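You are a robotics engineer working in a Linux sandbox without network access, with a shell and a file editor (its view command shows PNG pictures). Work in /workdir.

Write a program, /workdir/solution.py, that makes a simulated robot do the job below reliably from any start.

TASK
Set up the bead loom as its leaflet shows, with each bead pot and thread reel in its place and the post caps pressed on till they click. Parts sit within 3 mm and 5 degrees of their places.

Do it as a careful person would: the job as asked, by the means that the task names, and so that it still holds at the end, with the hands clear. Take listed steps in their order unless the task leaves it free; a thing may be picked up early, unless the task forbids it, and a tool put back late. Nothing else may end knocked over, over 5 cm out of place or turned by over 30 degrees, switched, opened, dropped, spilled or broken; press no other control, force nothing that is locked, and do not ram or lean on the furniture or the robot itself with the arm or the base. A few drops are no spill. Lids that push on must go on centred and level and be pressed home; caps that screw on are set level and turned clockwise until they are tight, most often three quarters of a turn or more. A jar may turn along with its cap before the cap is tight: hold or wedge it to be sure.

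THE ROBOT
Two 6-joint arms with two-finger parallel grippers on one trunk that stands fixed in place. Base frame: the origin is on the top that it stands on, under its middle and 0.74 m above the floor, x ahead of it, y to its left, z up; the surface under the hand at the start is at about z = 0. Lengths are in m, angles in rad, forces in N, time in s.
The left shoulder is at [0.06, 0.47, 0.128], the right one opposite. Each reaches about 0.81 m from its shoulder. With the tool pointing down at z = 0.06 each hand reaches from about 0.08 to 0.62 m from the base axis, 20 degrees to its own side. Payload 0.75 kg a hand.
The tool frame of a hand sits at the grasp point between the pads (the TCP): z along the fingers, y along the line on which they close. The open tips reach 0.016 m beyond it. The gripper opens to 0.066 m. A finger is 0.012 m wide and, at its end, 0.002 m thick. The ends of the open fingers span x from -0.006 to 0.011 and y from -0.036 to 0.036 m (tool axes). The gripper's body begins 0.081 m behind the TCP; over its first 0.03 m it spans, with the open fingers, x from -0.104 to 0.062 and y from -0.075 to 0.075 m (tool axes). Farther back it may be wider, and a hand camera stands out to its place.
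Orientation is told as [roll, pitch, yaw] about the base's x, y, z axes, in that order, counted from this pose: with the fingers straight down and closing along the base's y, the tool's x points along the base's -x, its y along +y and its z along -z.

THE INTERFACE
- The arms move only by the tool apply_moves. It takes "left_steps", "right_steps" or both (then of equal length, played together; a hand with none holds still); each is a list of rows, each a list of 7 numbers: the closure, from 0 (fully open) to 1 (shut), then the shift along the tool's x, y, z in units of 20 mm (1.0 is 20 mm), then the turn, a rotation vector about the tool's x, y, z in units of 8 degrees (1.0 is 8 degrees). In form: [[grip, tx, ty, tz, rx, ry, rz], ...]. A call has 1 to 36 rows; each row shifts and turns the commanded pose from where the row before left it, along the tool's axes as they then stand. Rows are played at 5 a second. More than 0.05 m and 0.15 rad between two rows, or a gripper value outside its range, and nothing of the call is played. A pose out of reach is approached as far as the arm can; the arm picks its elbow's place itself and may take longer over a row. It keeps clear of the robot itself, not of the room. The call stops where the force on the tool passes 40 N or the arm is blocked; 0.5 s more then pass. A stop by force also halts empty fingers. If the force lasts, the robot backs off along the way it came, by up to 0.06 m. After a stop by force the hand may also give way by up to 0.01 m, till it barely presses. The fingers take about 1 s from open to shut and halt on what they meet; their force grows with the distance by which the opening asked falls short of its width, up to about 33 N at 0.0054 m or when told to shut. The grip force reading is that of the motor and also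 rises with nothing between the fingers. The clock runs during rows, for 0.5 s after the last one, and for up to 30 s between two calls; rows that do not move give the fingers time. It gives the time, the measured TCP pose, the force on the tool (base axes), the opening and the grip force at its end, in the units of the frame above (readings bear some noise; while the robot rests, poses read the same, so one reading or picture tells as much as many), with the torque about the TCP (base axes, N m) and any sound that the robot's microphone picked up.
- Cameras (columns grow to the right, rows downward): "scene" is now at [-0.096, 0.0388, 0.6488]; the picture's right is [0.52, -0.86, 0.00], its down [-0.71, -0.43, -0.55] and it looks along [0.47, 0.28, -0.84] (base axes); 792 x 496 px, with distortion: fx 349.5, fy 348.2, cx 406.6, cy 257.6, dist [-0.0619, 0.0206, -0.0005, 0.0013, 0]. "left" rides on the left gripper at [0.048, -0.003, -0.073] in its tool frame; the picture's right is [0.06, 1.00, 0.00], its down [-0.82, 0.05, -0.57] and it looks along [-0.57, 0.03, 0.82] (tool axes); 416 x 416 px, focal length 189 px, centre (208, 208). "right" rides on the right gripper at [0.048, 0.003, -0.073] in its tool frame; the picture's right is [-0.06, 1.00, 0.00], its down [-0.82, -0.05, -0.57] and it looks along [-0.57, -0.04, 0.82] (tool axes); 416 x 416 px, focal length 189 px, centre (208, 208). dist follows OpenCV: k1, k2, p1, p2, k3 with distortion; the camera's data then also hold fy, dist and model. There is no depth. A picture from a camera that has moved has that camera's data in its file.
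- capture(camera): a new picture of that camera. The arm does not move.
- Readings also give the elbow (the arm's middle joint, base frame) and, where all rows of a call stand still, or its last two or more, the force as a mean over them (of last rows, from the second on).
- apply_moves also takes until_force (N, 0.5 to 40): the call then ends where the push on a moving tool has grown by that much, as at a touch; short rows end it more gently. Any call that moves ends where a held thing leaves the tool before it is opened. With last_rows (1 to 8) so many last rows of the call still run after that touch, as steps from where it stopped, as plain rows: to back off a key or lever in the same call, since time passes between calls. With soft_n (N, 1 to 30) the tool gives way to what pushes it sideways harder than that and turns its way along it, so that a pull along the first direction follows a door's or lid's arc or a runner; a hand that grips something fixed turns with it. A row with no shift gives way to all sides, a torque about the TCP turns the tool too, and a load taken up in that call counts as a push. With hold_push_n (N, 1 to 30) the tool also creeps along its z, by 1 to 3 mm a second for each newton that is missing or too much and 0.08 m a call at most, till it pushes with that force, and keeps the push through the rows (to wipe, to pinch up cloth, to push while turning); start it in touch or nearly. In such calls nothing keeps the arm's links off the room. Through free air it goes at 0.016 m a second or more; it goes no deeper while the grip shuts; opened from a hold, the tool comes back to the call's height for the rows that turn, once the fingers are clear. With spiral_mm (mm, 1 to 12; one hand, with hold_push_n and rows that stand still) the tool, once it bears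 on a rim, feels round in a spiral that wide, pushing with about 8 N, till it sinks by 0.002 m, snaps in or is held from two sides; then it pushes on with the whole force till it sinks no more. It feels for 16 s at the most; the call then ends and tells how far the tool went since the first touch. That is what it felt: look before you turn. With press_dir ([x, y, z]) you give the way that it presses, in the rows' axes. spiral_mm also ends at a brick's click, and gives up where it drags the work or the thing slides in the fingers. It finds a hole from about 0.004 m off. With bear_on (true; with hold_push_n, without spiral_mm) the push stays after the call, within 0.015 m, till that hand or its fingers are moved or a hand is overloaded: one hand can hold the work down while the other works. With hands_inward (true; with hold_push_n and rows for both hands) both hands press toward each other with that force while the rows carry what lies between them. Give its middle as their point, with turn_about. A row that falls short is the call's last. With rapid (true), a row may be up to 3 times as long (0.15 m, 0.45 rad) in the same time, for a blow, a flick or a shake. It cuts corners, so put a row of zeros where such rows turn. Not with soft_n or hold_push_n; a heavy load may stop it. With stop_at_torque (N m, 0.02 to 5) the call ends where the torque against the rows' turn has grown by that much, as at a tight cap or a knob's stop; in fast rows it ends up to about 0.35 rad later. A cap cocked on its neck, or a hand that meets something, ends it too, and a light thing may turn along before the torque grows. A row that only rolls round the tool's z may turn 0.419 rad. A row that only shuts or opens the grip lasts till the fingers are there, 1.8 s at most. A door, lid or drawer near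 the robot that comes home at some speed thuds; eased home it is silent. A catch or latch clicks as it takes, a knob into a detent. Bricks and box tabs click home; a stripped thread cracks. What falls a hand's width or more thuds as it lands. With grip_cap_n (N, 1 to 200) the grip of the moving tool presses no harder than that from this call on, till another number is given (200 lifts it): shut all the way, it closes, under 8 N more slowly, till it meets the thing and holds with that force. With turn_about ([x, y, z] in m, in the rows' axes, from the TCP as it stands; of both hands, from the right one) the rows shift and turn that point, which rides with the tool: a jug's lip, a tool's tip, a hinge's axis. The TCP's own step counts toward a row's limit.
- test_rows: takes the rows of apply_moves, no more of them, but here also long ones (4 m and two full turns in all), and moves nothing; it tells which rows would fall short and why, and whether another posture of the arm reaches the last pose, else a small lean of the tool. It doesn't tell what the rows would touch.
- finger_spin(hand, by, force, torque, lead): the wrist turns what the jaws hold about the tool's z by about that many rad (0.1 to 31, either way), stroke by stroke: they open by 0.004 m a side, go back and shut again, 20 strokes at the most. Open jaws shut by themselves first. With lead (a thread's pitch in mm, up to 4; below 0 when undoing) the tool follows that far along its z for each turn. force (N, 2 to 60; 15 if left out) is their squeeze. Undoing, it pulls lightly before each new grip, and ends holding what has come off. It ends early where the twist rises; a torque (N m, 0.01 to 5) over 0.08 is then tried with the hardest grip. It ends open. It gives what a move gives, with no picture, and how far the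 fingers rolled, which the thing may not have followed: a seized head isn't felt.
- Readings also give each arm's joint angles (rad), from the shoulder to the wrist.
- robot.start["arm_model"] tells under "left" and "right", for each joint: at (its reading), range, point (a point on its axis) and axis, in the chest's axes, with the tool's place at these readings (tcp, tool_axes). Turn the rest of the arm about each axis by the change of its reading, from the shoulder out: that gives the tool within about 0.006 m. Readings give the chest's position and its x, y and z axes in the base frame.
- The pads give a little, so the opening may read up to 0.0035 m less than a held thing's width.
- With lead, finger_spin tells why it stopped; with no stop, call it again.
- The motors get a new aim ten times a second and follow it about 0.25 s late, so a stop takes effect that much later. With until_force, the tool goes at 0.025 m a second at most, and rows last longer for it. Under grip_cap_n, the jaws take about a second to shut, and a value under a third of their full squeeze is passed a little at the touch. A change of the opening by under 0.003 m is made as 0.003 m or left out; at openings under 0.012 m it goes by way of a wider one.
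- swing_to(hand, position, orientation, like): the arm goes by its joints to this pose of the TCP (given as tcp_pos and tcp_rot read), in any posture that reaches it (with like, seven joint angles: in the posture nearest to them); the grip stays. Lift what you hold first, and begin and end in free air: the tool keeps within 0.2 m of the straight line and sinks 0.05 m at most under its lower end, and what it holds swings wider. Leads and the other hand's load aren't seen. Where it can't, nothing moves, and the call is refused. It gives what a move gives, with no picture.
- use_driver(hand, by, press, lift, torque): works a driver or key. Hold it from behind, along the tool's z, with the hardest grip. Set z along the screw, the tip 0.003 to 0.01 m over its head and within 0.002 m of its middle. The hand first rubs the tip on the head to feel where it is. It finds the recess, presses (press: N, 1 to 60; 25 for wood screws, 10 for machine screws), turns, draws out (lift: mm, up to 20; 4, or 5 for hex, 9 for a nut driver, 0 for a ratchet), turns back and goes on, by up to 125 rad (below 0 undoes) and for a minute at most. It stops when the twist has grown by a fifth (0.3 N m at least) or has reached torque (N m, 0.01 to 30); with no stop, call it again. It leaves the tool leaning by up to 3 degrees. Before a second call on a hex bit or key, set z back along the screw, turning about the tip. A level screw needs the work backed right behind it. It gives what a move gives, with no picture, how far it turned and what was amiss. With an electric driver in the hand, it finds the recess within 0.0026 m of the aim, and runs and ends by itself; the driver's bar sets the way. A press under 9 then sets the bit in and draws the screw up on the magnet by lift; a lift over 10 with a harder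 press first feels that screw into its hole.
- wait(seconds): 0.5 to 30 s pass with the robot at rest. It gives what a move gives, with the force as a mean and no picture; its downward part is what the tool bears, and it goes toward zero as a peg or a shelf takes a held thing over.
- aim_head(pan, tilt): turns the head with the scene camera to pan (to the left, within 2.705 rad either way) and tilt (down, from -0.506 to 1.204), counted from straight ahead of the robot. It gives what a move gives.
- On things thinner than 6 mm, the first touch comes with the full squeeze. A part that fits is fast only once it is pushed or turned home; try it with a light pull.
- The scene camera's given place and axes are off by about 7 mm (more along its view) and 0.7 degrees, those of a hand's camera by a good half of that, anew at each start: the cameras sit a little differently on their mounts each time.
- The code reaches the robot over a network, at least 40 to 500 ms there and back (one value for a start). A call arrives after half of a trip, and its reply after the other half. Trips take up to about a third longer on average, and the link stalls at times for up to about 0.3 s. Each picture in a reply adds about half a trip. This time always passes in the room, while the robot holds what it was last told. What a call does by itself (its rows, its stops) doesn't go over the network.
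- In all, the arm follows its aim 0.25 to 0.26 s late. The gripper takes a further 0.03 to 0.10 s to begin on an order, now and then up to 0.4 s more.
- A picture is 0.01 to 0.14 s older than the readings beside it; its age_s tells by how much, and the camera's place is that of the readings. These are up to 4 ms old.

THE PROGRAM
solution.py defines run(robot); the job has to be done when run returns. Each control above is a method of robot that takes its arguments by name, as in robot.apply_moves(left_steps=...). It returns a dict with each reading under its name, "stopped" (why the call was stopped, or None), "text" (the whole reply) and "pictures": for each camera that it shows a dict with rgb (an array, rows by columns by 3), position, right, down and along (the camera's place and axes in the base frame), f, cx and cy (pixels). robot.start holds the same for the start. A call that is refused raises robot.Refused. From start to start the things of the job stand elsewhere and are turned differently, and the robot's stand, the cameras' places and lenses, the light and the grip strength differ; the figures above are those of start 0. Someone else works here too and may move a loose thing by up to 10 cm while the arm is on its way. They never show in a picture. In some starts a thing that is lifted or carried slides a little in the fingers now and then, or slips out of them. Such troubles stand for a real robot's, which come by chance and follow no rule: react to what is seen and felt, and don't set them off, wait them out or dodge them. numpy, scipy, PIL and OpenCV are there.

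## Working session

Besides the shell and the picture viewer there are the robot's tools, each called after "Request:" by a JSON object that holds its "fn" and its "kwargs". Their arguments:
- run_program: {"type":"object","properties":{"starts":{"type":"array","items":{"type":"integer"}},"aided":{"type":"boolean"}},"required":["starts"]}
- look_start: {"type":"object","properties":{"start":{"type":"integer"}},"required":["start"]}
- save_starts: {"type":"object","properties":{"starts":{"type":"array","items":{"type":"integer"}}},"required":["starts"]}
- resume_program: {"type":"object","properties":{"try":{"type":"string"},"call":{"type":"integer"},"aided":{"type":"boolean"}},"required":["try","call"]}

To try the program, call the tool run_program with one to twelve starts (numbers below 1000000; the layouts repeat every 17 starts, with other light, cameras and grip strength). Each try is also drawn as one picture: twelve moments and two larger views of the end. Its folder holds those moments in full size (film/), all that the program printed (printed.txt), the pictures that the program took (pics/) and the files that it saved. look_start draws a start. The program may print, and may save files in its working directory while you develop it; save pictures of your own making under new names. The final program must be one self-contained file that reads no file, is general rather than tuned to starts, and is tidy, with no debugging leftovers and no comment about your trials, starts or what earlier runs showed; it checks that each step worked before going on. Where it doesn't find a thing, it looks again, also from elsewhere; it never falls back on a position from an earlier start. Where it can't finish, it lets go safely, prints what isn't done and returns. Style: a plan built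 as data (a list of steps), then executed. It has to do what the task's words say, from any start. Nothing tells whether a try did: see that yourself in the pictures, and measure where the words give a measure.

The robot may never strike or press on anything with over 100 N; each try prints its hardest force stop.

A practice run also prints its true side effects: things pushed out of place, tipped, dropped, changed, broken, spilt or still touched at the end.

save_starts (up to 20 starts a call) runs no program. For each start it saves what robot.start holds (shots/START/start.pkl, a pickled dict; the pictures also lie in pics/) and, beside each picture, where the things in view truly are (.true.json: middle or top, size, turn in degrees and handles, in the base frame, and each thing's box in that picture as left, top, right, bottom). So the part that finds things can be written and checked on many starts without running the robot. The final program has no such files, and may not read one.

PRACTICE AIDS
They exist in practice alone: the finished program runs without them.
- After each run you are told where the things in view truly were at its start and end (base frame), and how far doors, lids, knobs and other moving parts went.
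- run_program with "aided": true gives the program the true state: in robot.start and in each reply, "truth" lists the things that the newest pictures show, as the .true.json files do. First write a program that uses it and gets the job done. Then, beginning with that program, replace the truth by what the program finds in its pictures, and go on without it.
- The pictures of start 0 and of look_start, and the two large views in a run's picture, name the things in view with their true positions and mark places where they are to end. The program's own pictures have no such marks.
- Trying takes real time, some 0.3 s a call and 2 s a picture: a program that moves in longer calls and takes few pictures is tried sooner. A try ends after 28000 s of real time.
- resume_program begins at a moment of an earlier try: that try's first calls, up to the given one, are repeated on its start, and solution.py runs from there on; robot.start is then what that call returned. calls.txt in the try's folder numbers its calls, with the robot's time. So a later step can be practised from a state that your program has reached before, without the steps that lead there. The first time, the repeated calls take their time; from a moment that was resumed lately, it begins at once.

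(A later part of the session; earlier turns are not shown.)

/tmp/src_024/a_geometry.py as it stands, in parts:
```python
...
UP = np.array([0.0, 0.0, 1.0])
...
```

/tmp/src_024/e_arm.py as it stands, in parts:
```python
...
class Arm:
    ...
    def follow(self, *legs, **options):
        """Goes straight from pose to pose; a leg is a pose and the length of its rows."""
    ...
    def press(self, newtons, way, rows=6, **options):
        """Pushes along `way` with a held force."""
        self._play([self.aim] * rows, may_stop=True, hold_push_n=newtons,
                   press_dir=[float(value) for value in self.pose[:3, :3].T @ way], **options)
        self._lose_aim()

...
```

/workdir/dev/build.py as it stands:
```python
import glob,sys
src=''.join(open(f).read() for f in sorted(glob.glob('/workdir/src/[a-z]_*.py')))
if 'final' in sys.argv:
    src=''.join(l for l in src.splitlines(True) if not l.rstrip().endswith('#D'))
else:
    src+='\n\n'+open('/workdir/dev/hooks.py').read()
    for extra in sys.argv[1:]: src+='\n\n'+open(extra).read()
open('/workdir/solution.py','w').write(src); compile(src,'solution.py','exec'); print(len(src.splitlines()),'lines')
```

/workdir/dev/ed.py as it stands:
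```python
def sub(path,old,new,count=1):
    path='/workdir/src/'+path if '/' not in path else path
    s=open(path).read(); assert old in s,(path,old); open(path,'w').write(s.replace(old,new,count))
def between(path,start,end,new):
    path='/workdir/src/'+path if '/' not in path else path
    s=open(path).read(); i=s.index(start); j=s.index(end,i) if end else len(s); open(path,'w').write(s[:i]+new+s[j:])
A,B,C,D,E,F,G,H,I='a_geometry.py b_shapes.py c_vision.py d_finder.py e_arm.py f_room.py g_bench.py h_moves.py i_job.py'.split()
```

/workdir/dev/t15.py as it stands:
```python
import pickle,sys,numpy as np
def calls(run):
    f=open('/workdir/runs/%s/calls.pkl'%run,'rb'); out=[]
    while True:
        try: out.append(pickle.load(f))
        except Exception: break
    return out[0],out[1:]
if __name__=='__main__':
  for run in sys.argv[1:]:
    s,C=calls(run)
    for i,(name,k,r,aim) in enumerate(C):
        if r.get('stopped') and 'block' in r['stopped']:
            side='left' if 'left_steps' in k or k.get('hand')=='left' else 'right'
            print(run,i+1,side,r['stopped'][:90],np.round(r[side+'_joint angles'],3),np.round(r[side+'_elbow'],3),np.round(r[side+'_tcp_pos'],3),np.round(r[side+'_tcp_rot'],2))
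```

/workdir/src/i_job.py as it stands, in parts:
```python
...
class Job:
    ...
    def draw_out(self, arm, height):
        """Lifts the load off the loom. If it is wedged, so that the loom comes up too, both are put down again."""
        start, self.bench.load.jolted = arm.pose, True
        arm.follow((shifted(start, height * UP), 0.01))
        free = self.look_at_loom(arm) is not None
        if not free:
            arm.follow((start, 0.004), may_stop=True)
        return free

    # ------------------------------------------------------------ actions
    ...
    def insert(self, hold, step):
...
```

```bash
cd /workdir; grep "==\|SETBACK\|!!\|fallen\|check\|END" runs/025_start70/log.txt | cut -c1-200
```

```text
 311 c157 004_check red pot at -56, -26 mm support 0.02 off [-0.1 -0.0 -0.0 | 0.0 -0.0 0.0] red pot err [75.1 -15.5 15.0] 0.0
 311 c157 005_check white pot at 0, -26 mm support 0.16 off [0.0 0.2 -0.1 | -0.0 0.0 0.0] white pot err [-29.8 82.7 -5.1] 0.0
 311 c157 006_check blue pot at 56, -26 mm support 0.06 off [0.0 -0.1 0.1 | -0.0 -0.0 0.0] blue pot err [-14.8 28.5 -4.9] 0.0
 314 c159 008_check red pot at -56, -26 mm support 0.03 off [-0.2 0.1 -0.0 | -0.0 -0.0 0.0] red pot err [75.1 -15.5 15.0] 0.0
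 314 c159 009_check white pot at 0, -26 mm support 0.14 off [-0.1 -0.1 -0.0 | 0.0 -0.0 -0.0] white pot err [-29.8 82.4 -5.0] 0.0
 314 c159 010_check blue pot at 56, -26 mm support 0.08 off [-0.0 -0.1 0.0 | 0.0 -0.0 0.0] blue pot err [-14.8 28.5 -5.0] 0.0
 318 c161 012_check red pot at -56, -26 mm support 0.01 off [-0.0 -0.0 -0.0 | 0.0 -0.0 -0.0] red pot err [75.3 -15.5 15.0] 0.0
 318 c161 013_check white pot at 0, -26 mm support 0.15 off [0.0 0.0 -0.0 | -0.0 0.0 -0.0] white pot err [-29.7 82.6 -5.0] 0.0
 318 c161 014_check blue pot at 56, -26 mm support 0.07 off [0.0 0.1 -0.0 | -0.0 0.0 0.0] blue pot err [-14.7 28.6 -5.0] 0.0
 318 c161 == red pot at -56, -26 mm  ASKEW RELAY to [440.0 450.0 14.0] left from [219.3 159.5 37.0] width 36 place [0.0 0.0 4.0] tilt 0>0 lean 0 roll 0.00 cost 0.3 0.0 3.4 cpu 8
 333 c169 SETBACK the fingers have not closed on the red pot as they should
 351 c181 019_fallen merit 0.58 support 0.66 evidence 43 tilt 94 at [282.3 225.8 40.0] red pot err [-0.7 1.8 3.0] 0.0
 355 c183 020_fallen merit 0.50 support 0.53 evidence 13 tilt 91 at [283.3 227.4 40.1] red pot err [0.3 3.4 3.1] 0.0
 358 c185 022_fallen merit 0.63 support 0.72 evidence 29 tilt 90 at [282.9 226.4 40.1] red pot err [-0.1 2.4 3.1] 0.0
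 362 c187 023_fallen merit 0.46 support 0.49 evidence 6 tilt 91 at [283.5 227.4 40.3] red pot err [0.5 3.4 3.3] 0.0
 384 c194 027_fallen merit 0.59 support 0.78 evidence 18 tilt 87 at [279.2 220.3 39.8] red pot err [-3.8 -3.7 2.8] 0.0
 393 c197 028_fallen merit 0.51 support 0.56 evidence 18 tilt 88 at [283.1 225.5 37.2] red pot err [0.1 1.5 0.2] 0.0
 393 c197 == red pot at -56, -26 mm  ASKEW RELAY to [365.0 400.0 18.0] left from [283.1 225.5 37.2] width 36 place [0.0 0.0 2.5] tilt 88>90 lean 0 roll 0.00 cost 0.2 0.2 18.9 cpu 25
 433 c217 == red pot at -56, -26 mm  ASKEW RELAY to [265.0 475.0 14.0] left from [366.8 400.2 18.0] width 36 place [2.5 0.0 2.5] tilt 90>0 lean 42 roll 0.00 cost 2.4 2.2 3.4 cpu 29
 474 c238 == red pot at -56, -26 mm   final left from [264.6 475.6 14.0] width 36 place [0.0 0.0 4.0] tilt 0>0 lean 0 roll 0.00 cost 0.0 0.9 0.0 cpu 31
 528 c263 040_check red pot at -56, -26 mm support 0.91 off [-0.1 0.2 0.2 | -0.1 0.0 0.0] red pot err [0.1 1.0 0.2] 0.0
 528 c263 == white pot at 0, -26 mm  ASKEW RELAY to [440.0 450.0 14.0] left from [234.3 105.5 37.0] width 36 place [0.0 0.0 4.0] tilt 0>0 lean 0 roll 0.00 cost 0.4 0.0 3.4 cpu 33
 542 c272 SETBACK the fingers have not closed on the white pot as they should
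 566 c285 045_fallen merit 0.66 support 0.77 evidence 23 tilt 90 at [145.2 176.0 18.0] white pot err [1.2 1.0 -0.0] 0.0
 572 c287 046_fallen merit 0.83 support 0.85 evidence 35 tilt 90 at [144.9 176.3 18.1] white pot err [0.9 1.3 0.1] 0.0
 572 c287 == white pot at 0, -26 mm  ASKEW RELAY to [290.0 -125.0 18.0] left from [144.9 176.3 18.1] width 36 place [-2.5 0.0 2.5] tilt 90>90 lean -24 roll 0.00 cost 3.6 1.1 18.7 cpu 43
 585 c290 == white pot at 0, -26 mm  ASKEW RELAY to [365.0 400.0 18.0] left from [145.4 176.4 18.6] width 36 place [-2.5 0.0 2.5] tilt 90>90 lean -24 roll 0.00 cost 3.3 0.8 18.9 cpu 50
 626 c310 == white pot at 0, -26 mm  ASKEW RELAY to [265.0 475.0 14.0] left from [365.1 399.8 18.0] width 36 place [2.5 0.0 2.5] tilt 90>0 lean 42 roll 0.00 cost 2.4 2.2 3.5 cpu 55
 669 c331 == white pot at 0, -26 mm   final left from [264.6 475.1 14.0] width 36 place [0.0 0.0 4.0] tilt 0>0 lean 0 roll 0.00 cost 0.0 1.0 0.0 cpu 58
 706 c356 059_check white pot at 0, -26 mm support 0.78 off [0.1 -0.4 0.1 | 0.1 -0.0 -0.0] white pot err [0.5 1.2 0.1] 0.0
 706 c356 == blue pot at 56, -26 mm  ASKEW RELAY to [440.0 450.0 14.0] left from [249.3 51.6 37.0] width 36 place [0.0 0.0 4.0] tilt 0>0 lean 0 roll 0.00 cost 0.4 0.0 3.5 cpu 60
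 719 c364 SETBACK the fingers have not closed on the blue pot as they should
 742 c377 064_fallen merit 0.70 support 0.75 evidence 91 tilt 15 at [265.6 22.8 36.0] blue pot err [0.6 0.8 -1.0] 0.0
 748 c379 065_fallen merit 0.71 support 0.72 evidence 58 tilt 15 at [265.4 22.7 36.2] blue pot err [0.4 0.7 -0.8] 0.0
 748 c379 == blue pot at 56, -26 mm  ASKEW RELAY to [440.0 450.0 14.0] left from [265.4 22.7 36.2] width 36 place [0.0 0.0 4.0] tilt 15>0 lean -12 roll 0.00 cost 0.3 0.1 3.6 cpu 69
 782 c399 == blue pot at 56, -26 mm   final left from [444.2 450.3 14.0] width 36 place [0.0 0.0 4.0] tilt 0>0 lean 0 roll 0.00 cost 0.0 1.1 0.0 cpu 71
 816 c424 074_check blue pot at 56, -26 mm support 0.85 off [0.0 -0.3 0.4 | -0.1 -0.0 -0.0] blue pot err [0.7 1.8 0.4] 0.0
 816 c424 == black reel at -35, 36 mm   final left from [149.9 28.5 19.0] width 29 place [0.0 0.0 2.0] tilt 0>0 lean 12 roll 0.00 cost 1.3 0.1 0.0 cpu 72
 854 c448 080_check black reel at -35, 36 mm support 0.96 off [0.1 -0.6 0.1 | 0.2 -0.1 -0.0] black reel err [0.9 0.9 0.1] 0.0
 854 c448 == yellow reel at 35, 36 mm   final left from [446.3 52.1 19.0] width 29 place [0.0 0.0 2.0] tilt 0>0 lean -12 roll 0.00 cost 0.1 0.1 0.0 cpu 73
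 888 c472 086_check yellow reel at 35, 36 mm support 0.83 off [0.1 0.0 -0.1 | -0.4 -0.4 -0.0] yellow reel err [0.7 0.9 -0.1] 0.0
 891 c474 088_check red pot at -56, -26 mm support 0.93 off [-0.3 0.4 0.0 | -0.1 -0.0 0.0] red pot err [-0.1 1.3 0.0] 0.0
 891 c474 089_check white pot at 0, -26 mm support 0.82 off [0.2 -0.0 -0.0 | 0.0 0.0 0.0] white pot err [0.5 1.0 -0.0] 0.0
 891 c474 090_check blue pot at 56, -26 mm support 0.72 off [0.1 -0.3 0.1 | 0.3 0.0 -0.0] blue pot err [0.4 1.8 0.1] 0.0
 891 c474 091_check black reel at -35, 36 mm support 0.88 off [0.0 -0.3 0.1 | -0.0 -0.4 -0.0] black reel err [0.6 1.0 0.1] 0.0
 891 c474 092_check yellow reel at 35, 36 mm support 0.66 off [0.2 -0.3 0.1 | -0.1 -0.2 -0.0] yellow reel err [0.6 0.6 0.1] 0.0
 896 c476 END done 5 clicked 0 cpu 75
```

Request:
{"fn": "resume_program", "kwargs": {"try": "024_start70", "call": 109, "aided": true}}

```text
start 70: the program ran to its end; ended at 427 s after 117 calls; force stops 0; side effects: none; picture: runs/026_start70/film.png
truly, at the start (base frame, m): loom base middle [0.264, 0.112, 0.024], turned -83.0 degrees; slotted post middle [0.276, 0.323, 0.032], turned -76.0 degrees; slotted post middle [0.13, 0.213, 0.032], turned -144.0 degrees; slotted post middle [0.439, 0.26, 0.032], turned -41.0 degrees; slotted post middle [0.092, 0.037, 0.032], turned -18.0 degrees; warp roller middle [0.391, 0.21, 0.012], turned -3.0 degrees; warp comb middle [0.439, 0.332, 0.03], turned -100.0 degrees; warp roller middle [0.382, -0.033, 0.012], turned 2.0 degrees; warp comb middle [0.042, 0.311, 0.03], turned -174.0 degrees; red bead pot middle [0.297, -0.107, 0.014], turned 33.0 degrees; white bead pot middle [0.439, -0.067, 0.014], turned 97.0 degrees; blue bead pot middle [0.109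, -0.184, 0.014], turned -4.0 degrees; black thread reel middle [0.412, -0.147, 0.019], turned 46.0 degrees; yellow thread reel middle [0.443, 0.05, 0.019], turned 78.0 degrees; post cap middle [0.187, -0.155, 0.008], turned -175.0 degrees; post cap middle [0.203, -0.208, 0.008], turned 68.0 degrees
truly, at the end (base frame, m): loom base middle [0.254, 0.092, 0.024], turned -88.0 degrees; slotted post middle [0.276, 0.323, 0.032], turned -76.0 degrees; slotted post middle [0.13, 0.213, 0.032], turned -144.0 degrees; slotted post middle [0.439, 0.26, 0.032], turned -41.0 degrees; slotted post middle [0.092, 0.037, 0.032], turned -18.0 degrees; warp roller middle [0.391, 0.21, 0.012], turned -3.0 degrees; warp comb middle [0.439, 0.332, 0.03], turned -100.0 degrees; warp roller middle [0.382, -0.033, 0.012], turned 2.0 degrees; warp comb middle [0.042, 0.311, 0.03], turned -174.0 degrees; red bead pot middle [0.226, 0.146, 0.033], turned -111.0 degrees; white bead pot middle [0.228, 0.091, 0.033], turned 140.0 degrees; blue bead pot middle [0.23, 0.035, 0.033], turned -46.0 degrees; black thread reel middle [0.289, 0.128, 0.038], turned 162.0 degrees; yellow thread reel middle [0.443, 0.05, 0.019], turned 78.0 degrees; post cap middle [0.187, -0.155, 0.008], turned -175.0 degrees; post cap middle [0.203, -0.208, 0.008], turned 68.0 degrees
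[]
```

```bash
cd /workdir; grep -v "creep" runs/026_start70/log.txt | cut -c1-190
```

```text
   0 c109 -- put final cost 1.7
 222 c111 held first 0.67 best 0.71 change [-0.8 0.0 -0.3 | 0.0 0.2 0.0]
 222 c111 001_loom seen True [np.float64(0.88)] black reel err [3.3 2.8 0.4] 0.0; loom err [2.8 2.2 0.0] -0.3
 228 c115 held first 0.69 best 0.73 change [-0.0 0.0 -0.1 | 0.0 -0.1 0.0]
 228 c115 002_loom seen True [np.float64(0.81)] black reel err [3.1 3.1 0.6] 0.0; loom err [2.6 2.2 0.0] -0.3
 230 c117 at entry [0.2 -0.4 27.6 | -0.5 0.0 0.1] 
 232 c118 entered [1.1 2.8 26.4 | 0.9 -0.1 -0.2]  [2.4, 7.6, 13.4]
 237 c119 !! apply_moves stopped in row 6 (right hand): it sank and bears again, or is held from two sides; the commanded pose is now t {}
 237 c119 spiral [1.1 2.4 19.0 | 1.8 -0.1 0.1]  [0.0, -1.4, 0.5] [[-0.0001, -0.0007, -0.0073]]
 240 c122 held first 0.49 best 0.80 change [-0.5 0.0 -1.0 | 0.0 -13.1 -0.0]
 240 c122 003_loom seen False [np.float64(0.12), np.float64(0.13), np.float64(0.1)] black reel err [3.7 2.9 -0.5] 0.0; loom err [-1.4 1.2 0.0] 3.7
 248 c125 let go 
 248 c126 004_loom seen True [np.float64(0.23), np.float64(0.79)] loom err [2.0 2.9 0.0] 0.2
 248 c126 005_check black reel at -35, 36 mm support 0.00 off [-0.0 -0.0 -0.0 | 0.0 -0.0 0.0] black reel err [-3.3 -43.8 5.0] 0.0
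 259 c130 006_loom seen True [np.float64(0.77)] loom err [1.7 2.9 0.0] 0.1
 259 c130 007_check black reel at -35, 36 mm support 0.00 off [0.0 -0.0 0.0 | 0.0 0.0 0.0] black reel err [-3.7 -43.8 5.0] 0.0
 263 c132 008_loom seen True [np.float64(0.7)] loom err [1.6 2.8 0.0] 0.2
 263 c132 009_check black reel at -35, 36 mm support 0.05 off [-0.0 -0.0 0.0 | 0.0 -0.0 -0.0] black reel err [-3.7 -43.8 5.0] 0.0
 270 c134 010_loom seen True [np.float64(0.77)] loom err [1.3 3.1 0.0] 0.2
 270 c134 011_check black reel at -35, 36 mm support 0.01 off [-0.0 0.0 0.0 | -0.0 -0.0 -0.0] black reel err [-4.1 -43.6 5.0] 0.0
 270 c134 == black reel at -35, 36 mm  ASKEW RELAY to [440.0 450.0 19.0] left from [290.9 130.4 42.0] width 29 place [0.0 0.0 2.0] tilt 0>0 lean 0 roll 0.00 cost 0.0 0.0 2.5 cpu 3
 285 c142 gripped width 5.4 off [-0.3 1.0 -2.2 | 0.1 -0.0 0.1]
 285 c142 SETBACK the fingers have not closed on the black reel as they should
 291 c146 012_survey missing ['black reel'] leaflets 2 merits post:0.81 comb:0.75 comb:0.66 reel:0.64 cpu 6
 291 c146     loom err [2.4 3.0 0.0] 0.2; cap err [-64.7 41.1 0.0] -19.5; cap err [3.4 2.2 0.0] 0.5; roller err [3.9 2.1 -0.5] -0.1
 296 c148 013_survey missing ['black reel'] leaflets 2 merits post:0.81 comb:0.75 comb:0.66 reel:0.64 cpu 6
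 296 c148     loom err [1.4 2.8 0.0] 0.2; cap err [-64.7 41.1 0.0] -19.5; cap err [3.4 2.2 0.0] 0.5; roller err [3.9 2.1 -0.5] -0.1
 298 c150 014_survey missing ['black reel'] leaflets 2 merits post:0.81 comb:0.75 comb:0.66 reel:0.64 cpu 6
 298 c150     loom err [1.3 2.8 0.0] 0.1; cap err [-64.7 41.1 0.0] -19.5; cap err [3.4 2.2 0.0] 0.5; roller err [3.9 2.1 -0.5] -0.1
 303 c154 015_survey missing ['black reel'] leaflets 2 merits post:0.81 comb:0.75 comb:0.66 reel:0.64 cpu 7
 303 c154     loom err [1.3 2.8 0.0] 0.1; cap err [-64.7 41.1 0.0] -19.5; cap err [3.4 2.2 0.0] 0.5; roller err [3.9 2.1 -0.5] -0.1
 303 c154 016_fallen merit 0.67 support 0.79 evidence 22 tilt 92 at [295.4 177.2 36.6] black reel err [0.4 3.2 3.6] 0.0
 306 c156 017_fallen merit 0.70 support 0.78 evidence 27 tilt 90 at [295.3 177.7 35.9] black reel err [0.3 3.7 2.9] 0.0
 306 c156 == black reel at -35, 36 mm  ASKEW RELAY to [290.0 400.0 14.5] left from [295.3 177.7 35.9] width 29 place [0.0 0.0 2.5] tilt 90>90 lean 0 roll 0.00 cost 0.1 0.2 18.1 cpu 11
 311 c158 018_spot merit 0.60 support 0.73 moved [-0.7 -0.5 -0.7 | -0.0 -0.0 -0.6] black reel err [-0.5 3.2 2.2] 0.0
 314 c161 019_spot merit 0.64 support 0.73 moved [0.7 -0.3 -1.9 | 0.0 0.0 -0.3] black reel err [0.3 2.9 0.4] 0.0
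 322 c166 gripped width 27.9 off [-0.2 -0.3 -1.3 | -0.0 -0.1 0.0]
 324 c167 -- put RELAY at [290.0 400.0 14.5] cost 0.2
 329 c169 held first 0.72 best 0.86 change [-1.0 0.1 -0.8 | -0.0 1.2 0.0]
 329 c169 020_held  black reel err [-1.4 1.9 -1.9] 0.0
 339 c174 stood [-0.5 0.3 -0.7 | 0.2 0.2 -0.0]
 342 c176 == black reel at -35, 36 mm  ASKEW RELAY to [265.0 475.0 19.0] left from [289.5 400.4 14.5] width 29 place [2.5 0.0 2.5] tilt 90>0 lean 42 roll 0.00 cost 1.6 2.3 2.5 cpu 15
 347 c179 021_spot merit 0.67 support 0.82 moved [-5.1 5.3 -0.3 | 0.0 -0.0 0.3] black reel err [-1.7 0.6 -0.8] 0.0
 351 c182 022_spot merit 0.53 support 0.63 moved [-0.4 0.3 -0.4 | 0.0 -0.0 -0.6] black reel err [-2.1 0.9 -1.2] 0.0
 360 c187 gripped width 27.9 off [0.3 -0.4 -1.3 | -0.0 -0.0 -0.3]
 362 c188 -- put RELAY at [315.0 475.0 19.0] cost 2.4
 368 c190 held first 0.33 best 0.33 change [0.2 -0.0 0.0 | 0.0 -0.0 -0.0]
 368 c190 023_held  black reel err [-5.3 4.3 0.2] 0.0
 377 c195 stood [-0.6 0.2 0.6 | -0.1 0.1 -0.2]
 381 c197 == black reel at -35, 36 mm   final left from [314.4 475.2 19.0] width 29 place [0.0 0.0 2.0] tilt 0>0 lean 0 roll 0.00 cost 0.0 0.0 0.0 cpu 17
 388 c200 024_spot merit 0.76 support 0.90 moved [2.4 -3.2 -0.1 | 0.0 -0.0 0.0] black reel err [-2.3 1.0 -0.1] 0.0
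 391 c203 025_spot merit 0.81 support 0.89 moved [-0.3 0.2 0.2 | 0.0 -0.0 0.0] black reel err [-2.5 1.2 0.1] 0.0
 399 c208 gripped width 27.5 off [-0.6 -0.2 -1.1 | 0.0 0.0 0.1]
 401 c209 -- put final cost 0.0
 404 c211 held first 0.84 best 0.84 change [-1.1 0.1 -1.2 | -0.0 -0.1 0.0]
 404 c211 026_loom seen True [np.float64(0.87)] black reel err [0.2 0.6 -1.6] 0.0; loom err [1.2 1.8 0.0] 0.2
 409 c215 held first 0.89 best 0.89 change [0.1 0.0 -0.3 | -0.0 -0.1 -0.0]
 409 c215 027_loom seen True [np.float64(0.8)] black reel err [0.1 1.5 -0.5] 0.0; loom err [1.1 1.8 0.0] 0.2
 412 c217 at entry [-0.3 -0.3 28.6 | -0.0 -0.1 -0.0] 
 414 c218 entered [-0.5 0.1 21.2 | -0.0 -0.2 -0.0]  [2.1, -1.0, 2.7]
 416 c219 entered [0.0 0.3 -0.4 | -0.1 -0.2 -0.1] reel [0.289, 0.128, 0.038] yaw 162 z [0.019, 0.057] [1.2, -0.6, 12.9]
 420 c221 let go reel [0.289, 0.128, 0.038] yaw 162 z [0.019, 0.057]
 420 c222 028_loom seen True [np.float64(0.87)] loom err [0.9 1.7 0.0] 0.2
 420 c222 029_check black reel at -35, 36 mm support 0.92 off [-0.1 -0.1 0.1 | -0.0 -0.3 -0.0] black reel err [0.5 1.9 0.1] 0.0
 422 c224 030_loom seen True [np.float64(0.84)] loom err [1.0 1.6 0.0] 0.2
 422 c224 031_check red pot at -56, -26 mm support 0.92 off [-0.3 -0.2 0.1 | 0.0 -0.1 0.0] red pot err [0.6 2.4 0.1] 0.0
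 422 c224 032_check white pot at 0, -26 mm support 0.84 off [-0.2 0.2 -0.1 | -0.0 -0.1 -0.0] white pot err [0.8 1.8 -0.1] 0.0
 422 c224 033_check blue pot at 56, -26 mm support 0.72 off [-0.2 0.3 -0.3 | 0.1 -0.1 -0.0] blue pot err [0.9 1.9 -0.3] 0.0
 422 c224 034_check black reel at -35, 36 mm support 0.92 off [-0.2 -0.0 -0.2 | -0.2 -0.4 -0.0] black reel err [0.5 1.9 -0.2] 0.0
 426 c226 END done 4 clicked 0 cpu 19
```

```bash
cd /workdir; python3 - <<'EOF'
import sys; sys.path.insert(0,'dev')
import numpy as np
from t15 import calls
s,C=calls('026_start70')
for i in range(117,127):
    n,k,r,a=C[i-110]
    T={t['name']:t for t in r.get('truth') or []}
    s=' '.join('%s %s z%s y%.0f'%(x.split()[0],np.int32(np.array(T[x]['centre'])*1000)[:2],np.int32(np.array(T[x]['foot_top_z'])*1000),T[x]['yaw']) for x in('loom base','black thread reel') if x in T)
    print(i,n[:6],{a:b for a,b in k.items() if 'steps' not in a and a!='press_dir'},len(k.get('right_steps',[])),np.int32(np.array(r.get('right_tcp_pos',[0]))*1000),r.get('right_contact_force'),r.get('right_width'),r.get('heard',''),s)
EOF
```

```text
117 apply_ {} 1 [272 127  76] [-0.4, -1.1, 0.8] 0.0275  loom [244  91] z[ 0 47] y-83 black [275 130] z[46 85] y179
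118 apply_ {} 3 [273 130  75] [2.4, 7.6, 13.4] 0.0275  loom [244  91] z[ 0 47] y-83 black [276 133] z[44 85] y179
119 apply_ {'hold_push_n': 8, 'spiral_mm': 3} 6 [272 129  67] [0.0, -1.4, 0.5] 0.0275  loom [244  90] z[ 0 47] y-83 black [276 132] z[36 80] y179
120 apply_ {'until_force': 6} 14 [272 130  67] [-3.1, -5.0, 0.3] 0.0275  loom [244  90] z[ 0 47] y-83 black [276 132] z[36 80] y179
121 apply_ {} 5 [273 128  99] [1.4, 5.1, -11.6] 0.0275  loom [247  92] z[-3 90] y-87 black [275 131] z[ 67 112] y179
122 captur {'camera': 'right'} 0 [0] None None  loom [248  92] z[-3 89] y-87 black [275 131] z[ 67 112] y179
123 apply_ {} 12 [273 130  84] [1.1, 3.4, 2.7] 0.0275  loom [255  91] z[ 0 47] y-88 black [277 133] z[53 96] y179
124 apply_ {} 2 [273 130  83] [0.0, -0.9, 1.7] 0.0656  loom [255  91] z[ 0 47] y-88 black [295 174] z[15 52] y61
125 apply_ {} 6 [267 101 151] [4.6, 14.5, 1.2] 0.0656  loom [255  91] z[ 0 47] y-88 black [295 174] z[15 52] y61
126 captur {'camera': 'right'} 0 [0] None None  loom [255  91] z[ 0 47] y-88 black [295 174] z[15 52] y61
```

```bash
cd /workdir; python3 - <<'EOF'
import sys
sys.path.insert(0,'dev')
from ed import *
sub(I,'''            arm.follow((start, 0.004), may_stop=True)
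''','''            arm.follow((start, 0.004), may_stop=True)
            arm.press(5, -UP, rows=10)
''')
EOF
python3 dev/build.py; rm -rf /tmp/src_027; cp -r src /tmp/src_027
```

```text
2550 lines
```

Request:
{"fn": "run_program", "kwargs": {"starts": [77,78,79,80,81,82,83,84], "aided": true}}

```text
start 77: the program ran to its end; ended at 1085 s after 556 calls; force stops 0; side effects: none; picture: runs/027_start77/film.png
truly, at the start (base frame, m): loom base middle [0.286, 0.142, 0.024], turned -92.0 degrees; slotted post middle [0.073, 0.16, 0.032], turned -41.0 degrees; slotted post middle [0.136, 0.061, 0.032], turned -28.0 degrees; slotted post middle [0.324, 0.417, 0.032], turned -147.0 degrees; slotted post middle [0.186, 0.434, 0.032], turned 89.0 degrees; warp roller middle [0.394, 0.229, 0.012], turned 5.0 degrees; warp comb middle [0.431, 0.37, 0.03], turned -152.0 degrees; warp roller middle [0.392, 0.025, 0.012], turned 3.0 degrees; warp comb middle [0.382, 0.508, 0.03], turned -148.0 degrees; red bead pot middle [0.34, -0.1, 0.014], turned -58.0 degrees; white bead pot middle [0.371, -0.176, 0.014], turned 100.0 degrees; blue bead pot middle [0.459, -0.1, 0.014], turned -5.0 degrees; black thread reel middle [0.451, 0.016, 0.019], turned -62.0 degrees; yellow thread reel middle [0.456, 0.152, 0.019], turned -20.0 degrees; post cap middle [0.159, 0.179, 0.008], turned 63.0 degrees; post cap middle [0.049, -0.092, 0.008], turned 168.0 degrees
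truly, at the end (base frame, m): loom base middle [0.283, 0.136, 0.024], turned -92.0 degrees; slotted post middle [0.324, -0.011, 0.051], turned 88.0 degrees; slotted post middle [0.334, 0.279, 0.051], turned -92.0 degrees; slotted post middle [0.242, 0.282, 0.051], turned 89.0 degrees; slotted post middle [0.232, -0.008, 0.051], turned -92.0 degrees; warp roller middle [0.287, 0.28, 0.061], turned 88.0 degrees; warp comb middle [0.286, 0.237, 0.049], turned -92.0 degrees; warp roller middle [0.279, -0.009, 0.061], turned -92.0 degrees; warp comb middle [0.28, 0.034, 0.049], turned -92.0 degrees; red bead pot middle [0.259, 0.193, 0.033], turned -43.0 degrees; white bead pot middle [0.257, 0.137, 0.033], turned -84.0 degrees; blue bead pot middle [0.255, 0.081, 0.033], turned 29.0 degrees; black thread reel middle [0.32, 0.169, 0.038], turned -65.0 degrees; yellow thread reel middle [0.318, 0.1, 0.038], turned -41.0 degrees; post cap middle [0.242, 0.282, 0.083], turned 89.0 degrees; post cap middle [0.232, -0.008, 0.083], turned 88.0 degrees
The loom is set up.

start 78: the program ran to its end; ended at 958 s after 529 calls; force stops 0; side effects: none; picture: runs/027_start78/film.png
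truly, at the start (base frame, m): loom base middle [0.267, 0.113, 0.024], turned -90.0 degrees; slotted post middle [0.305, 0.389, 0.032], turned -150.0 degrees; slotted post middle [0.096, 0.303, 0.032], turned -122.0 degrees; slotted post middle [0.407, 0.376, 0.032], turned 120.0 degrees; slotted post middle [0.225, 0.366, 0.032], turned -3.0 degrees; warp roller middle [0.409, 0.243, 0.012], turned 32.0 degrees; warp comb middle [0.294, 0.501, 0.03], turned 91.0 degrees; warp roller middle [0.389, 0.08, 0.012], turned -2.0 degrees; warp comb middle [0.468, 0.489, 0.03], turned 68.0 degrees; red bead pot middle [0.486, -0.173, 0.014], turned -139.0 degrees; white bead pot middle [0.278, -0.126, 0.014], turned -28.0 degrees; blue bead pot middle [0.071, -0.12, 0.014], turned -165.0 degrees; black thread reel middle [0.422, -0.099, 0.019], turned -76.0 degrees; yellow thread reel middle [0.142, 0.169, 0.019], turned -153.0 degrees; post cap middle [0.455, 0.056, 0.008], turned 1.0 degrees; post cap middle [0.219, -0.204, 0.008], turned -149.0 degrees
truly, at the end (base frame, m): loom base middle [0.267, 0.114, 0.024], turned -90.0 degrees; slotted post middle [0.313, 0.259, 0.051], turned 90.0 degrees; slotted post middle [0.315, -0.031, 0.051], turned -90.0 degrees; slotted post middle [0.221, 0.258, 0.051], turned 91.0 degrees; slotted post middle [0.223, -0.032, 0.051], turned -90.0 degrees; warp roller middle [0.267, 0.258, 0.061], turned 90.0 degrees; warp comb middle [0.267, 0.215, 0.049], turned 90.0 degrees; warp roller middle [0.268, -0.031, 0.061], turned -90.0 degrees; warp comb middle [0.268, 0.012, 0.049], turned 90.0 degrees; red bead pot middle [0.241, 0.169, 0.033], turned -155.0 degrees; white bead pot middle [0.242, 0.113, 0.033], turned 9.0 degrees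; blue bead pot middle [0.241, 0.058, 0.033], turned 142.0 degrees; black thread reel middle [0.303, 0.149, 0.038], turned 177.0 degrees; yellow thread reel middle [0.303, 0.079, 0.038], turned -44.0 degrees; post cap middle [0.221, 0.258, 0.083], turned 91.0 degrees; post cap middle [0.223, -0.032, 0.083], turned 90.0 degrees
The loom is set up.

start 79: the program ran to its end; ended at 2280 s after 818 calls; force stops 0; side effects: none; picture: runs/027_start79/film.png
truly, at the start (base frame, m): loom base middle [0.278, 0.084, 0.024], turned -86.0 degrees; slotted post middle [0.249, 0.463, 0.032], turned 111.0 degrees; slotted post middle [0.38, 0.335, 0.032], turned 120.0 degrees; slotted post middle [0.457, 0.305, 0.032], turned 52.0 degrees; slotted post middle [0.282, 0.391, 0.032], turned -152.0 degrees; warp roller middle [0.387, 0.221, 0.012], turned 0.0 degrees; warp comb middle [0.058, 0.28, 0.03], turned -130.0 degrees; warp roller middle [0.385, -0.015, 0.012], turned 0.0 degrees; warp comb middle [0.407, 0.394, 0.03], turned 83.0 degrees; red bead pot middle [0.16, -0.019, 0.014], turned -73.0 degrees; white bead pot middle [0.46, -0.102, 0.014], turned -30.0 degrees; blue bead pot middle [0.155, -0.215, 0.014], turned 73.0 degrees; black thread reel middle [0.451, 0.075, 0.019], turned 0.0 degrees; yellow thread reel middle [0.397, 0.109, 0.019], turned 168.0 degrees; post cap middle [0.343, -0.175, 0.008], turned 145.0 degrees; post cap middle [0.11, -0.124, 0.008], turned 11.0 degrees
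truly, at the end (base frame, m): loom base middle [0.273, 0.078, 0.024], turned -86.0 degrees; slotted post middle [0.31, 0.226, 0.051], turned 93.0 degrees; slotted post middle [0.218, 0.22, 0.051], turned 94.0 degrees; slotted post middle [0.236, -0.069, 0.051], turned -87.0 degrees; slotted post middle [0.328, -0.063, 0.051], turned -86.0 degrees; warp roller middle [0.265, 0.223, 0.061], turned 93.0 degrees; warp comb middle [0.057, 0.278, 0.03], turned -134.0 degrees; warp roller middle [0.283, -0.066, 0.061], turned -86.0 degrees; warp comb middle [0.266, 0.18, 0.049], turned 94.0 degrees; red bead pot middle [0.244, 0.133, 0.033], turned -142.0 degrees; white bead pot middle [0.248, 0.077, 0.033], turned 17.0 degrees; blue bead pot middle [0.251, 0.021, 0.033], turned 95.0 degrees; black thread reel middle [0.307, 0.115, 0.038], turned -14.0 degrees; yellow thread reel middle [0.311, 0.046, 0.038], turned 154.0 degrees; post cap middle [0.31, 0.226, 0.083], turned 93.0 degrees; post cap middle [0.237, -0.069, 0.084], turned 93.0 degrees
Not done: comb at 102, 0 mm (no comb is in sight)

start 80: the program ran to its end; ended at 932 s after 490 calls; force stops 0; side effects: none; picture: runs/027_start80/film.png
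truly, at the start (base frame, m): loom base middle [0.27, 0.13, 0.024], turned -90.0 degrees; slotted post middle [0.308, 0.424, 0.032], turned 71.0 degrees; slotted post middle [0.147, 0.344, 0.032], turned 86.0 degrees; slotted post middle [0.351, 0.364, 0.032], turned -133.0 degrees; slotted post middle [0.366, 0.53, 0.032], turned -6.0 degrees; warp roller middle [0.44, 0.171, 0.012], turned 3.0 degrees; warp comb middle [0.213, 0.484, 0.03], turned 30.0 degrees; warp roller middle [0.411, -0.001, 0.012], turned -4.0 degrees; warp comb middle [0.42, 0.418, 0.03], turned 95.0 degrees; red bead pot middle [0.49, -0.207, 0.014], turned -108.0 degrees; white bead pot middle [0.098, -0.02, 0.014], turned 93.0 degrees; blue bead pot middle [0.26, -0.129, 0.014], turned -69.0 degrees; black thread reel middle [0.412, 0.293, 0.019], turned 112.0 degrees; yellow thread reel middle [0.414, 0.361, 0.019], turned 89.0 degrees; post cap middle [0.138, -0.094, 0.008], turned -70.0 degrees; post cap middle [0.148, 0.116, 0.008], turned -3.0 degrees
truly, at the end (base frame, m): loom base middle [0.268, 0.129, 0.024], turned -90.0 degrees; slotted post middle [0.222, -0.017, 0.051], turned -90.0 degrees; slotted post middle [0.314, -0.016, 0.051], turned -90.0 degrees; slotted post middle [0.314, 0.273, 0.051], turned 90.0 degrees; slotted post middle [0.222, 0.273, 0.051], turned -90.0 degrees; warp roller middle [0.268, 0.273, 0.061], turned 90.0 degrees; warp comb middle [0.268, 0.026, 0.049], turned 90.0 degrees; warp roller middle [0.269, -0.017, 0.061], turned -90.0 degrees; warp comb middle [0.268, 0.23, 0.049], turned 90.0 degrees; red bead pot middle [0.243, 0.184, 0.033], turned 34.0 degrees; white bead pot middle [0.243, 0.129, 0.033], turned 38.0 degrees; blue bead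 pot middle [0.242, 0.073, 0.033], turned -15.0 degrees; black thread reel middle [0.304, 0.164, 0.038], turned 77.0 degrees; yellow thread reel middle [0.304, 0.093, 0.038], turned 89.0 degrees; post cap middle [0.222, -0.017, 0.083], turned -90.0 degrees; post cap middle [0.222, 0.273, 0.083], turned -90.0 degrees
The loom is set up.

start 81: the program ran to its end; ended at 1061 s after 529 calls; force stops 0; side effects: none; picture: runs/027_start81/film.png
truly, at the start (base frame, m): loom base middle [0.279, 0.159, 0.024], turned -92.0 degrees; slotted post middle [0.476, 0.369, 0.032], turned 20.0 degrees; slotted post middle [0.026, 0.276, 0.032], turned -141.0 degrees; slotted post middle [0.06, 0.199, 0.032], turned -99.0 degrees; slotted post middle [0.314, 0.465, 0.032], turned 94.0 degrees; warp roller middle [0.425, 0.226, 0.012], turned -4.0 degrees; warp comb middle [0.252, 0.546, 0.03], turned -83.0 degrees; warp roller middle [0.385, 0.035, 0.012], turned 0.0 degrees; warp comb middle [0.434, 0.461, 0.03], turned -159.0 degrees; red bead pot middle [0.061, -0.111, 0.014], turned 28.0 degrees; white bead pot middle [0.263, -0.145, 0.014], turned 72.0 degrees; blue bead pot middle [0.344, -0.111, 0.014], turned 123.0 degrees; black thread reel middle [0.195, -0.048, 0.019], turned 27.0 degrees; yellow thread reel middle [0.43, 0.037, 0.019], turned 78.0 degrees; post cap middle [0.205, -0.108, 0.008], turned 4.0 degrees; post cap middle [0.416, -0.154, 0.008], turned -51.0 degrees
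truly, at the end (base frame, m): loom base middle [0.278, 0.161, 0.024], turned -92.0 degrees; slotted post middle [0.329, 0.304, 0.051], turned 88.0 degrees; slotted post middle [0.318, 0.014, 0.051], turned -92.0 degrees; slotted post middle [0.227, 0.018, 0.051], turned 88.0 degrees; slotted post middle [0.238, 0.307, 0.051], turned 88.0 degrees; warp roller middle [0.284, 0.306, 0.061], turned 88.0 degrees; warp comb middle [0.274, 0.059, 0.049], turned -92.0 degrees; warp roller middle [0.272, 0.016, 0.061], turned -92.0 degrees; warp comb middle [0.281, 0.263, 0.049], turned -93.0 degrees; red bead pot middle [0.254, 0.217, 0.033], turned -47.0 degrees; white bead pot middle [0.252, 0.162, 0.033], turned 6.0 degrees; blue bead pot middle [0.25, 0.106, 0.033], turned 174.0 degrees; black thread reel middle [0.315, 0.194, 0.038], turned -47.0 degrees; yellow thread reel middle [0.312, 0.124, 0.038], turned 59.0 degrees; post cap middle [0.329, 0.304, 0.083], turned 88.0 degrees; post cap middle [0.227, 0.018, 0.083], turned -92.0 degrees
The loom is set up.

start 82: the program ran to its end; ended at 1086 s after 574 calls; force stops 0; side effects: none; picture: runs/027_start82/film.png
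truly, at the start (base frame, m): loom base middle [0.29, 0.151, 0.024], turned -90.0 degrees; slotted post middle [0.178, 0.137, 0.032], turned 65.0 degrees; slotted post middle [0.329, 0.413, 0.032], turned 152.0 degrees; slotted post middle [0.148, 0.343, 0.032], turned -154.0 degrees; slotted post middle [0.442, 0.197, 0.032], turned -174.0 degrees; warp roller middle [0.389, 0.239, 0.012], turned -2.0 degrees; warp comb middle [0.042, 0.236, 0.03], turned 66.0 degrees; warp roller middle [0.401, -0.02, 0.012], turned -176.0 degrees; warp comb middle [0.397, 0.491, 0.03], turned 135.0 degrees; red bead pot middle [0.066, 0.093, 0.014], turned 115.0 degrees; white bead pot middle [0.409, -0.141, 0.014], turned -156.0 degrees; blue bead pot middle [0.323, -0.178, 0.014], turned 22.0 degrees; black thread reel middle [0.456, -0.031, 0.019], turned -170.0 degrees; yellow thread reel middle [0.44, 0.267, 0.019], turned 66.0 degrees; post cap middle [0.133, 0.067, 0.008], turned -94.0 degrees; post cap middle [0.234, -0.112, 0.008], turned -55.0 degrees
truly, at the end (base frame, m): loom base middle [0.289, 0.154, 0.024], turned -90.0 degrees; slotted post middle [0.244, 0.009, 0.051], turned -90.0 degrees; slotted post middle [0.244, 0.298, 0.051], turned 90.0 degrees; slotted post middle [0.336, 0.009, 0.051], turned -90.0 degrees; slotted post middle [0.335, 0.298, 0.051], turned 90.0 degrees; warp roller middle [0.29, 0.298, 0.061], turned 90.0 degrees; warp comb middle [0.29, 0.051, 0.049], turned 90.0 degrees; warp roller middle [0.291, 0.009, 0.061], turned -90.0 degrees; warp comb middle [0.29, 0.256, 0.049], turned 90.0 degrees; red bead pot middle [0.264, 0.209, 0.033], turned 173.0 degrees; white bead pot middle [0.264, 0.153, 0.033], turned -13.0 degrees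; blue bead pot middle [0.264, 0.098, 0.033], turned -140.0 degrees; black thread reel middle [0.325, 0.188, 0.038], turned 119.0 degrees; yellow thread reel middle [0.326, 0.118, 0.038], turned 31.0 degrees; post cap middle [0.244, 0.298, 0.083], turned 90.0 degrees; post cap middle [0.335, 0.298, 0.083], turned 89.0 degrees
The loom is set up.

start 83: the program ran to its end; ended at 915 s after 562 calls; force stops 0; side effects: none; picture: runs/027_start83/film.png
truly, at the start (base frame, m): loom base middle [0.27, 0.13, 0.024], turned -90.0 degrees; slotted post middle [0.47, 0.376, 0.032], turned -115.0 degrees; slotted post middle [0.07, 0.318, 0.032], turned 47.0 degrees; slotted post middle [0.134, 0.185, 0.032], turned 67.0 degrees; slotted post middle [0.127, 0.302, 0.032], turned 50.0 degrees; warp roller middle [0.448, 0.176, 0.012], turned -7.0 degrees; warp comb middle [0.368, 0.459, 0.03], turned 117.0 degrees; warp roller middle [0.367, -0.02, 0.012], turned 2.0 degrees; warp comb middle [0.248, 0.527, 0.03], turned -35.0 degrees; red bead pot middle [0.361, -0.157, 0.014], turned -81.0 degrees; white bead pot middle [0.471, -0.199, 0.014], turned -155.0 degrees; blue bead pot middle [0.43, -0.117, 0.014], turned 162.0 degrees; black thread reel middle [0.132, 0.008, 0.019], turned 56.0 degrees; yellow thread reel middle [0.425, 0.296, 0.019], turned 95.0 degrees; post cap middle [0.462, -0.033, 0.008], turned -97.0 degrees; post cap middle [0.239, -0.213, 0.008], turned -36.0 degrees
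truly, at the end (base frame, m): loom base middle [0.268, 0.13, 0.024], turned -92.0 degrees; slotted post middle [0.228, 0.277, 0.051], turned 89.0 degrees; slotted post middle [0.309, -0.016, 0.051], turned -92.0 degrees; slotted post middle [0.32, 0.273, 0.051], turned -92.0 degrees; slotted post middle [0.217, -0.013, 0.051], turned 88.0 degrees; warp roller middle [0.274, 0.275, 0.061], turned 88.0 degrees; warp comb middle [0.272, 0.232, 0.049], turned 88.0 degrees; warp roller middle [0.263, -0.015, 0.061], turned 88.0 degrees; warp comb middle [0.265, 0.028, 0.049], turned -92.0 degrees; red bead pot middle [0.245, 0.187, 0.033], turned 40.0 degrees; white bead pot middle [0.243, 0.131, 0.033], turned -13.0 degrees; blue bead pot middle [0.241, 0.075, 0.033], turned -145.0 degrees; black thread reel middle [0.305, 0.164, 0.038], turned 162.0 degrees; yellow thread reel middle [0.303, 0.094, 0.038], turned 40.0 degrees; post cap middle [0.228, 0.277, 0.084], turned -91.0 degrees; post cap middle [0.309, -0.016, 0.083], turned 88.0 degrees
The loom is set up.

start 84: the program ran to its end; ended at 952 s after 558 calls; force stops 0; side effects: none; picture: runs/027_start84/film.png
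truly, at the start (base frame, m): loom base middle [0.272, 0.103, 0.024], turned -87.0 degrees; slotted post middle [0.148, 0.198, 0.032], turned 98.0 degrees; slotted post middle [0.096, 0.306, 0.032], turned -8.0 degrees; slotted post middle [0.424, 0.18, 0.032], turned 123.0 degrees; slotted post middle [0.385, 0.397, 0.032], turned -83.0 degrees; warp roller middle [0.376, 0.225, 0.012], turned 0.0 degrees; warp comb middle [0.339, 0.347, 0.03], turned -87.0 degrees; warp roller middle [0.385, 0.035, 0.012], turned 0.0 degrees; warp comb middle [0.219, 0.381, 0.03], turned -71.0 degrees; red bead pot middle [0.434, 0.065, 0.014], turned 173.0 degrees; white bead pot middle [0.266, -0.148, 0.014], turned -108.0 degrees; blue bead pot middle [0.153, -0.076, 0.014], turned 58.0 degrees; black thread reel middle [0.323, -0.167, 0.019], turned -171.0 degrees; yellow thread reel middle [0.408, -0.125, 0.019], turned 5.0 degrees; post cap middle [0.545, -0.109, 0.008], turned -127.0 degrees; post cap middle [0.083, -0.103, 0.008], turned 86.0 degrees
truly, at the end (base frame, m): loom base middle [0.267, 0.098, 0.024], turned -87.0 degrees; slotted post middle [0.228, -0.049, 0.051], turned 93.0 degrees; slotted post middle [0.32, -0.044, 0.051], turned 93.0 degrees; slotted post middle [0.215, 0.241, 0.051], turned 93.0 degrees; slotted post middle [0.307, 0.245, 0.051], turned -87.0 degrees; warp roller middle [0.261, 0.242, 0.061], turned 93.0 degrees; warp comb middle [0.263, 0.2, 0.049], turned -88.0 degrees; warp roller middle [0.274, -0.047, 0.061], turned 93.0 degrees; warp comb middle [0.272, -0.004, 0.049], turned -87.0 degrees; red bead pot middle [0.239, 0.153, 0.033], turned 143.0 degrees; white bead pot middle [0.242, 0.097, 0.033], turned 93.0 degrees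; blue bead pot middle [0.244, 0.04, 0.033], turned 25.0 degrees; black thread reel middle [0.302, 0.135, 0.038], turned -132.0 degrees; yellow thread reel middle [0.305, 0.065, 0.038], turned 44.0 degrees; post cap middle [0.307, 0.245, 0.083], turned -87.0 degrees; post cap middle [0.215, 0.241, 0.083], turned -87.0 degrees
The loom is set up.
```

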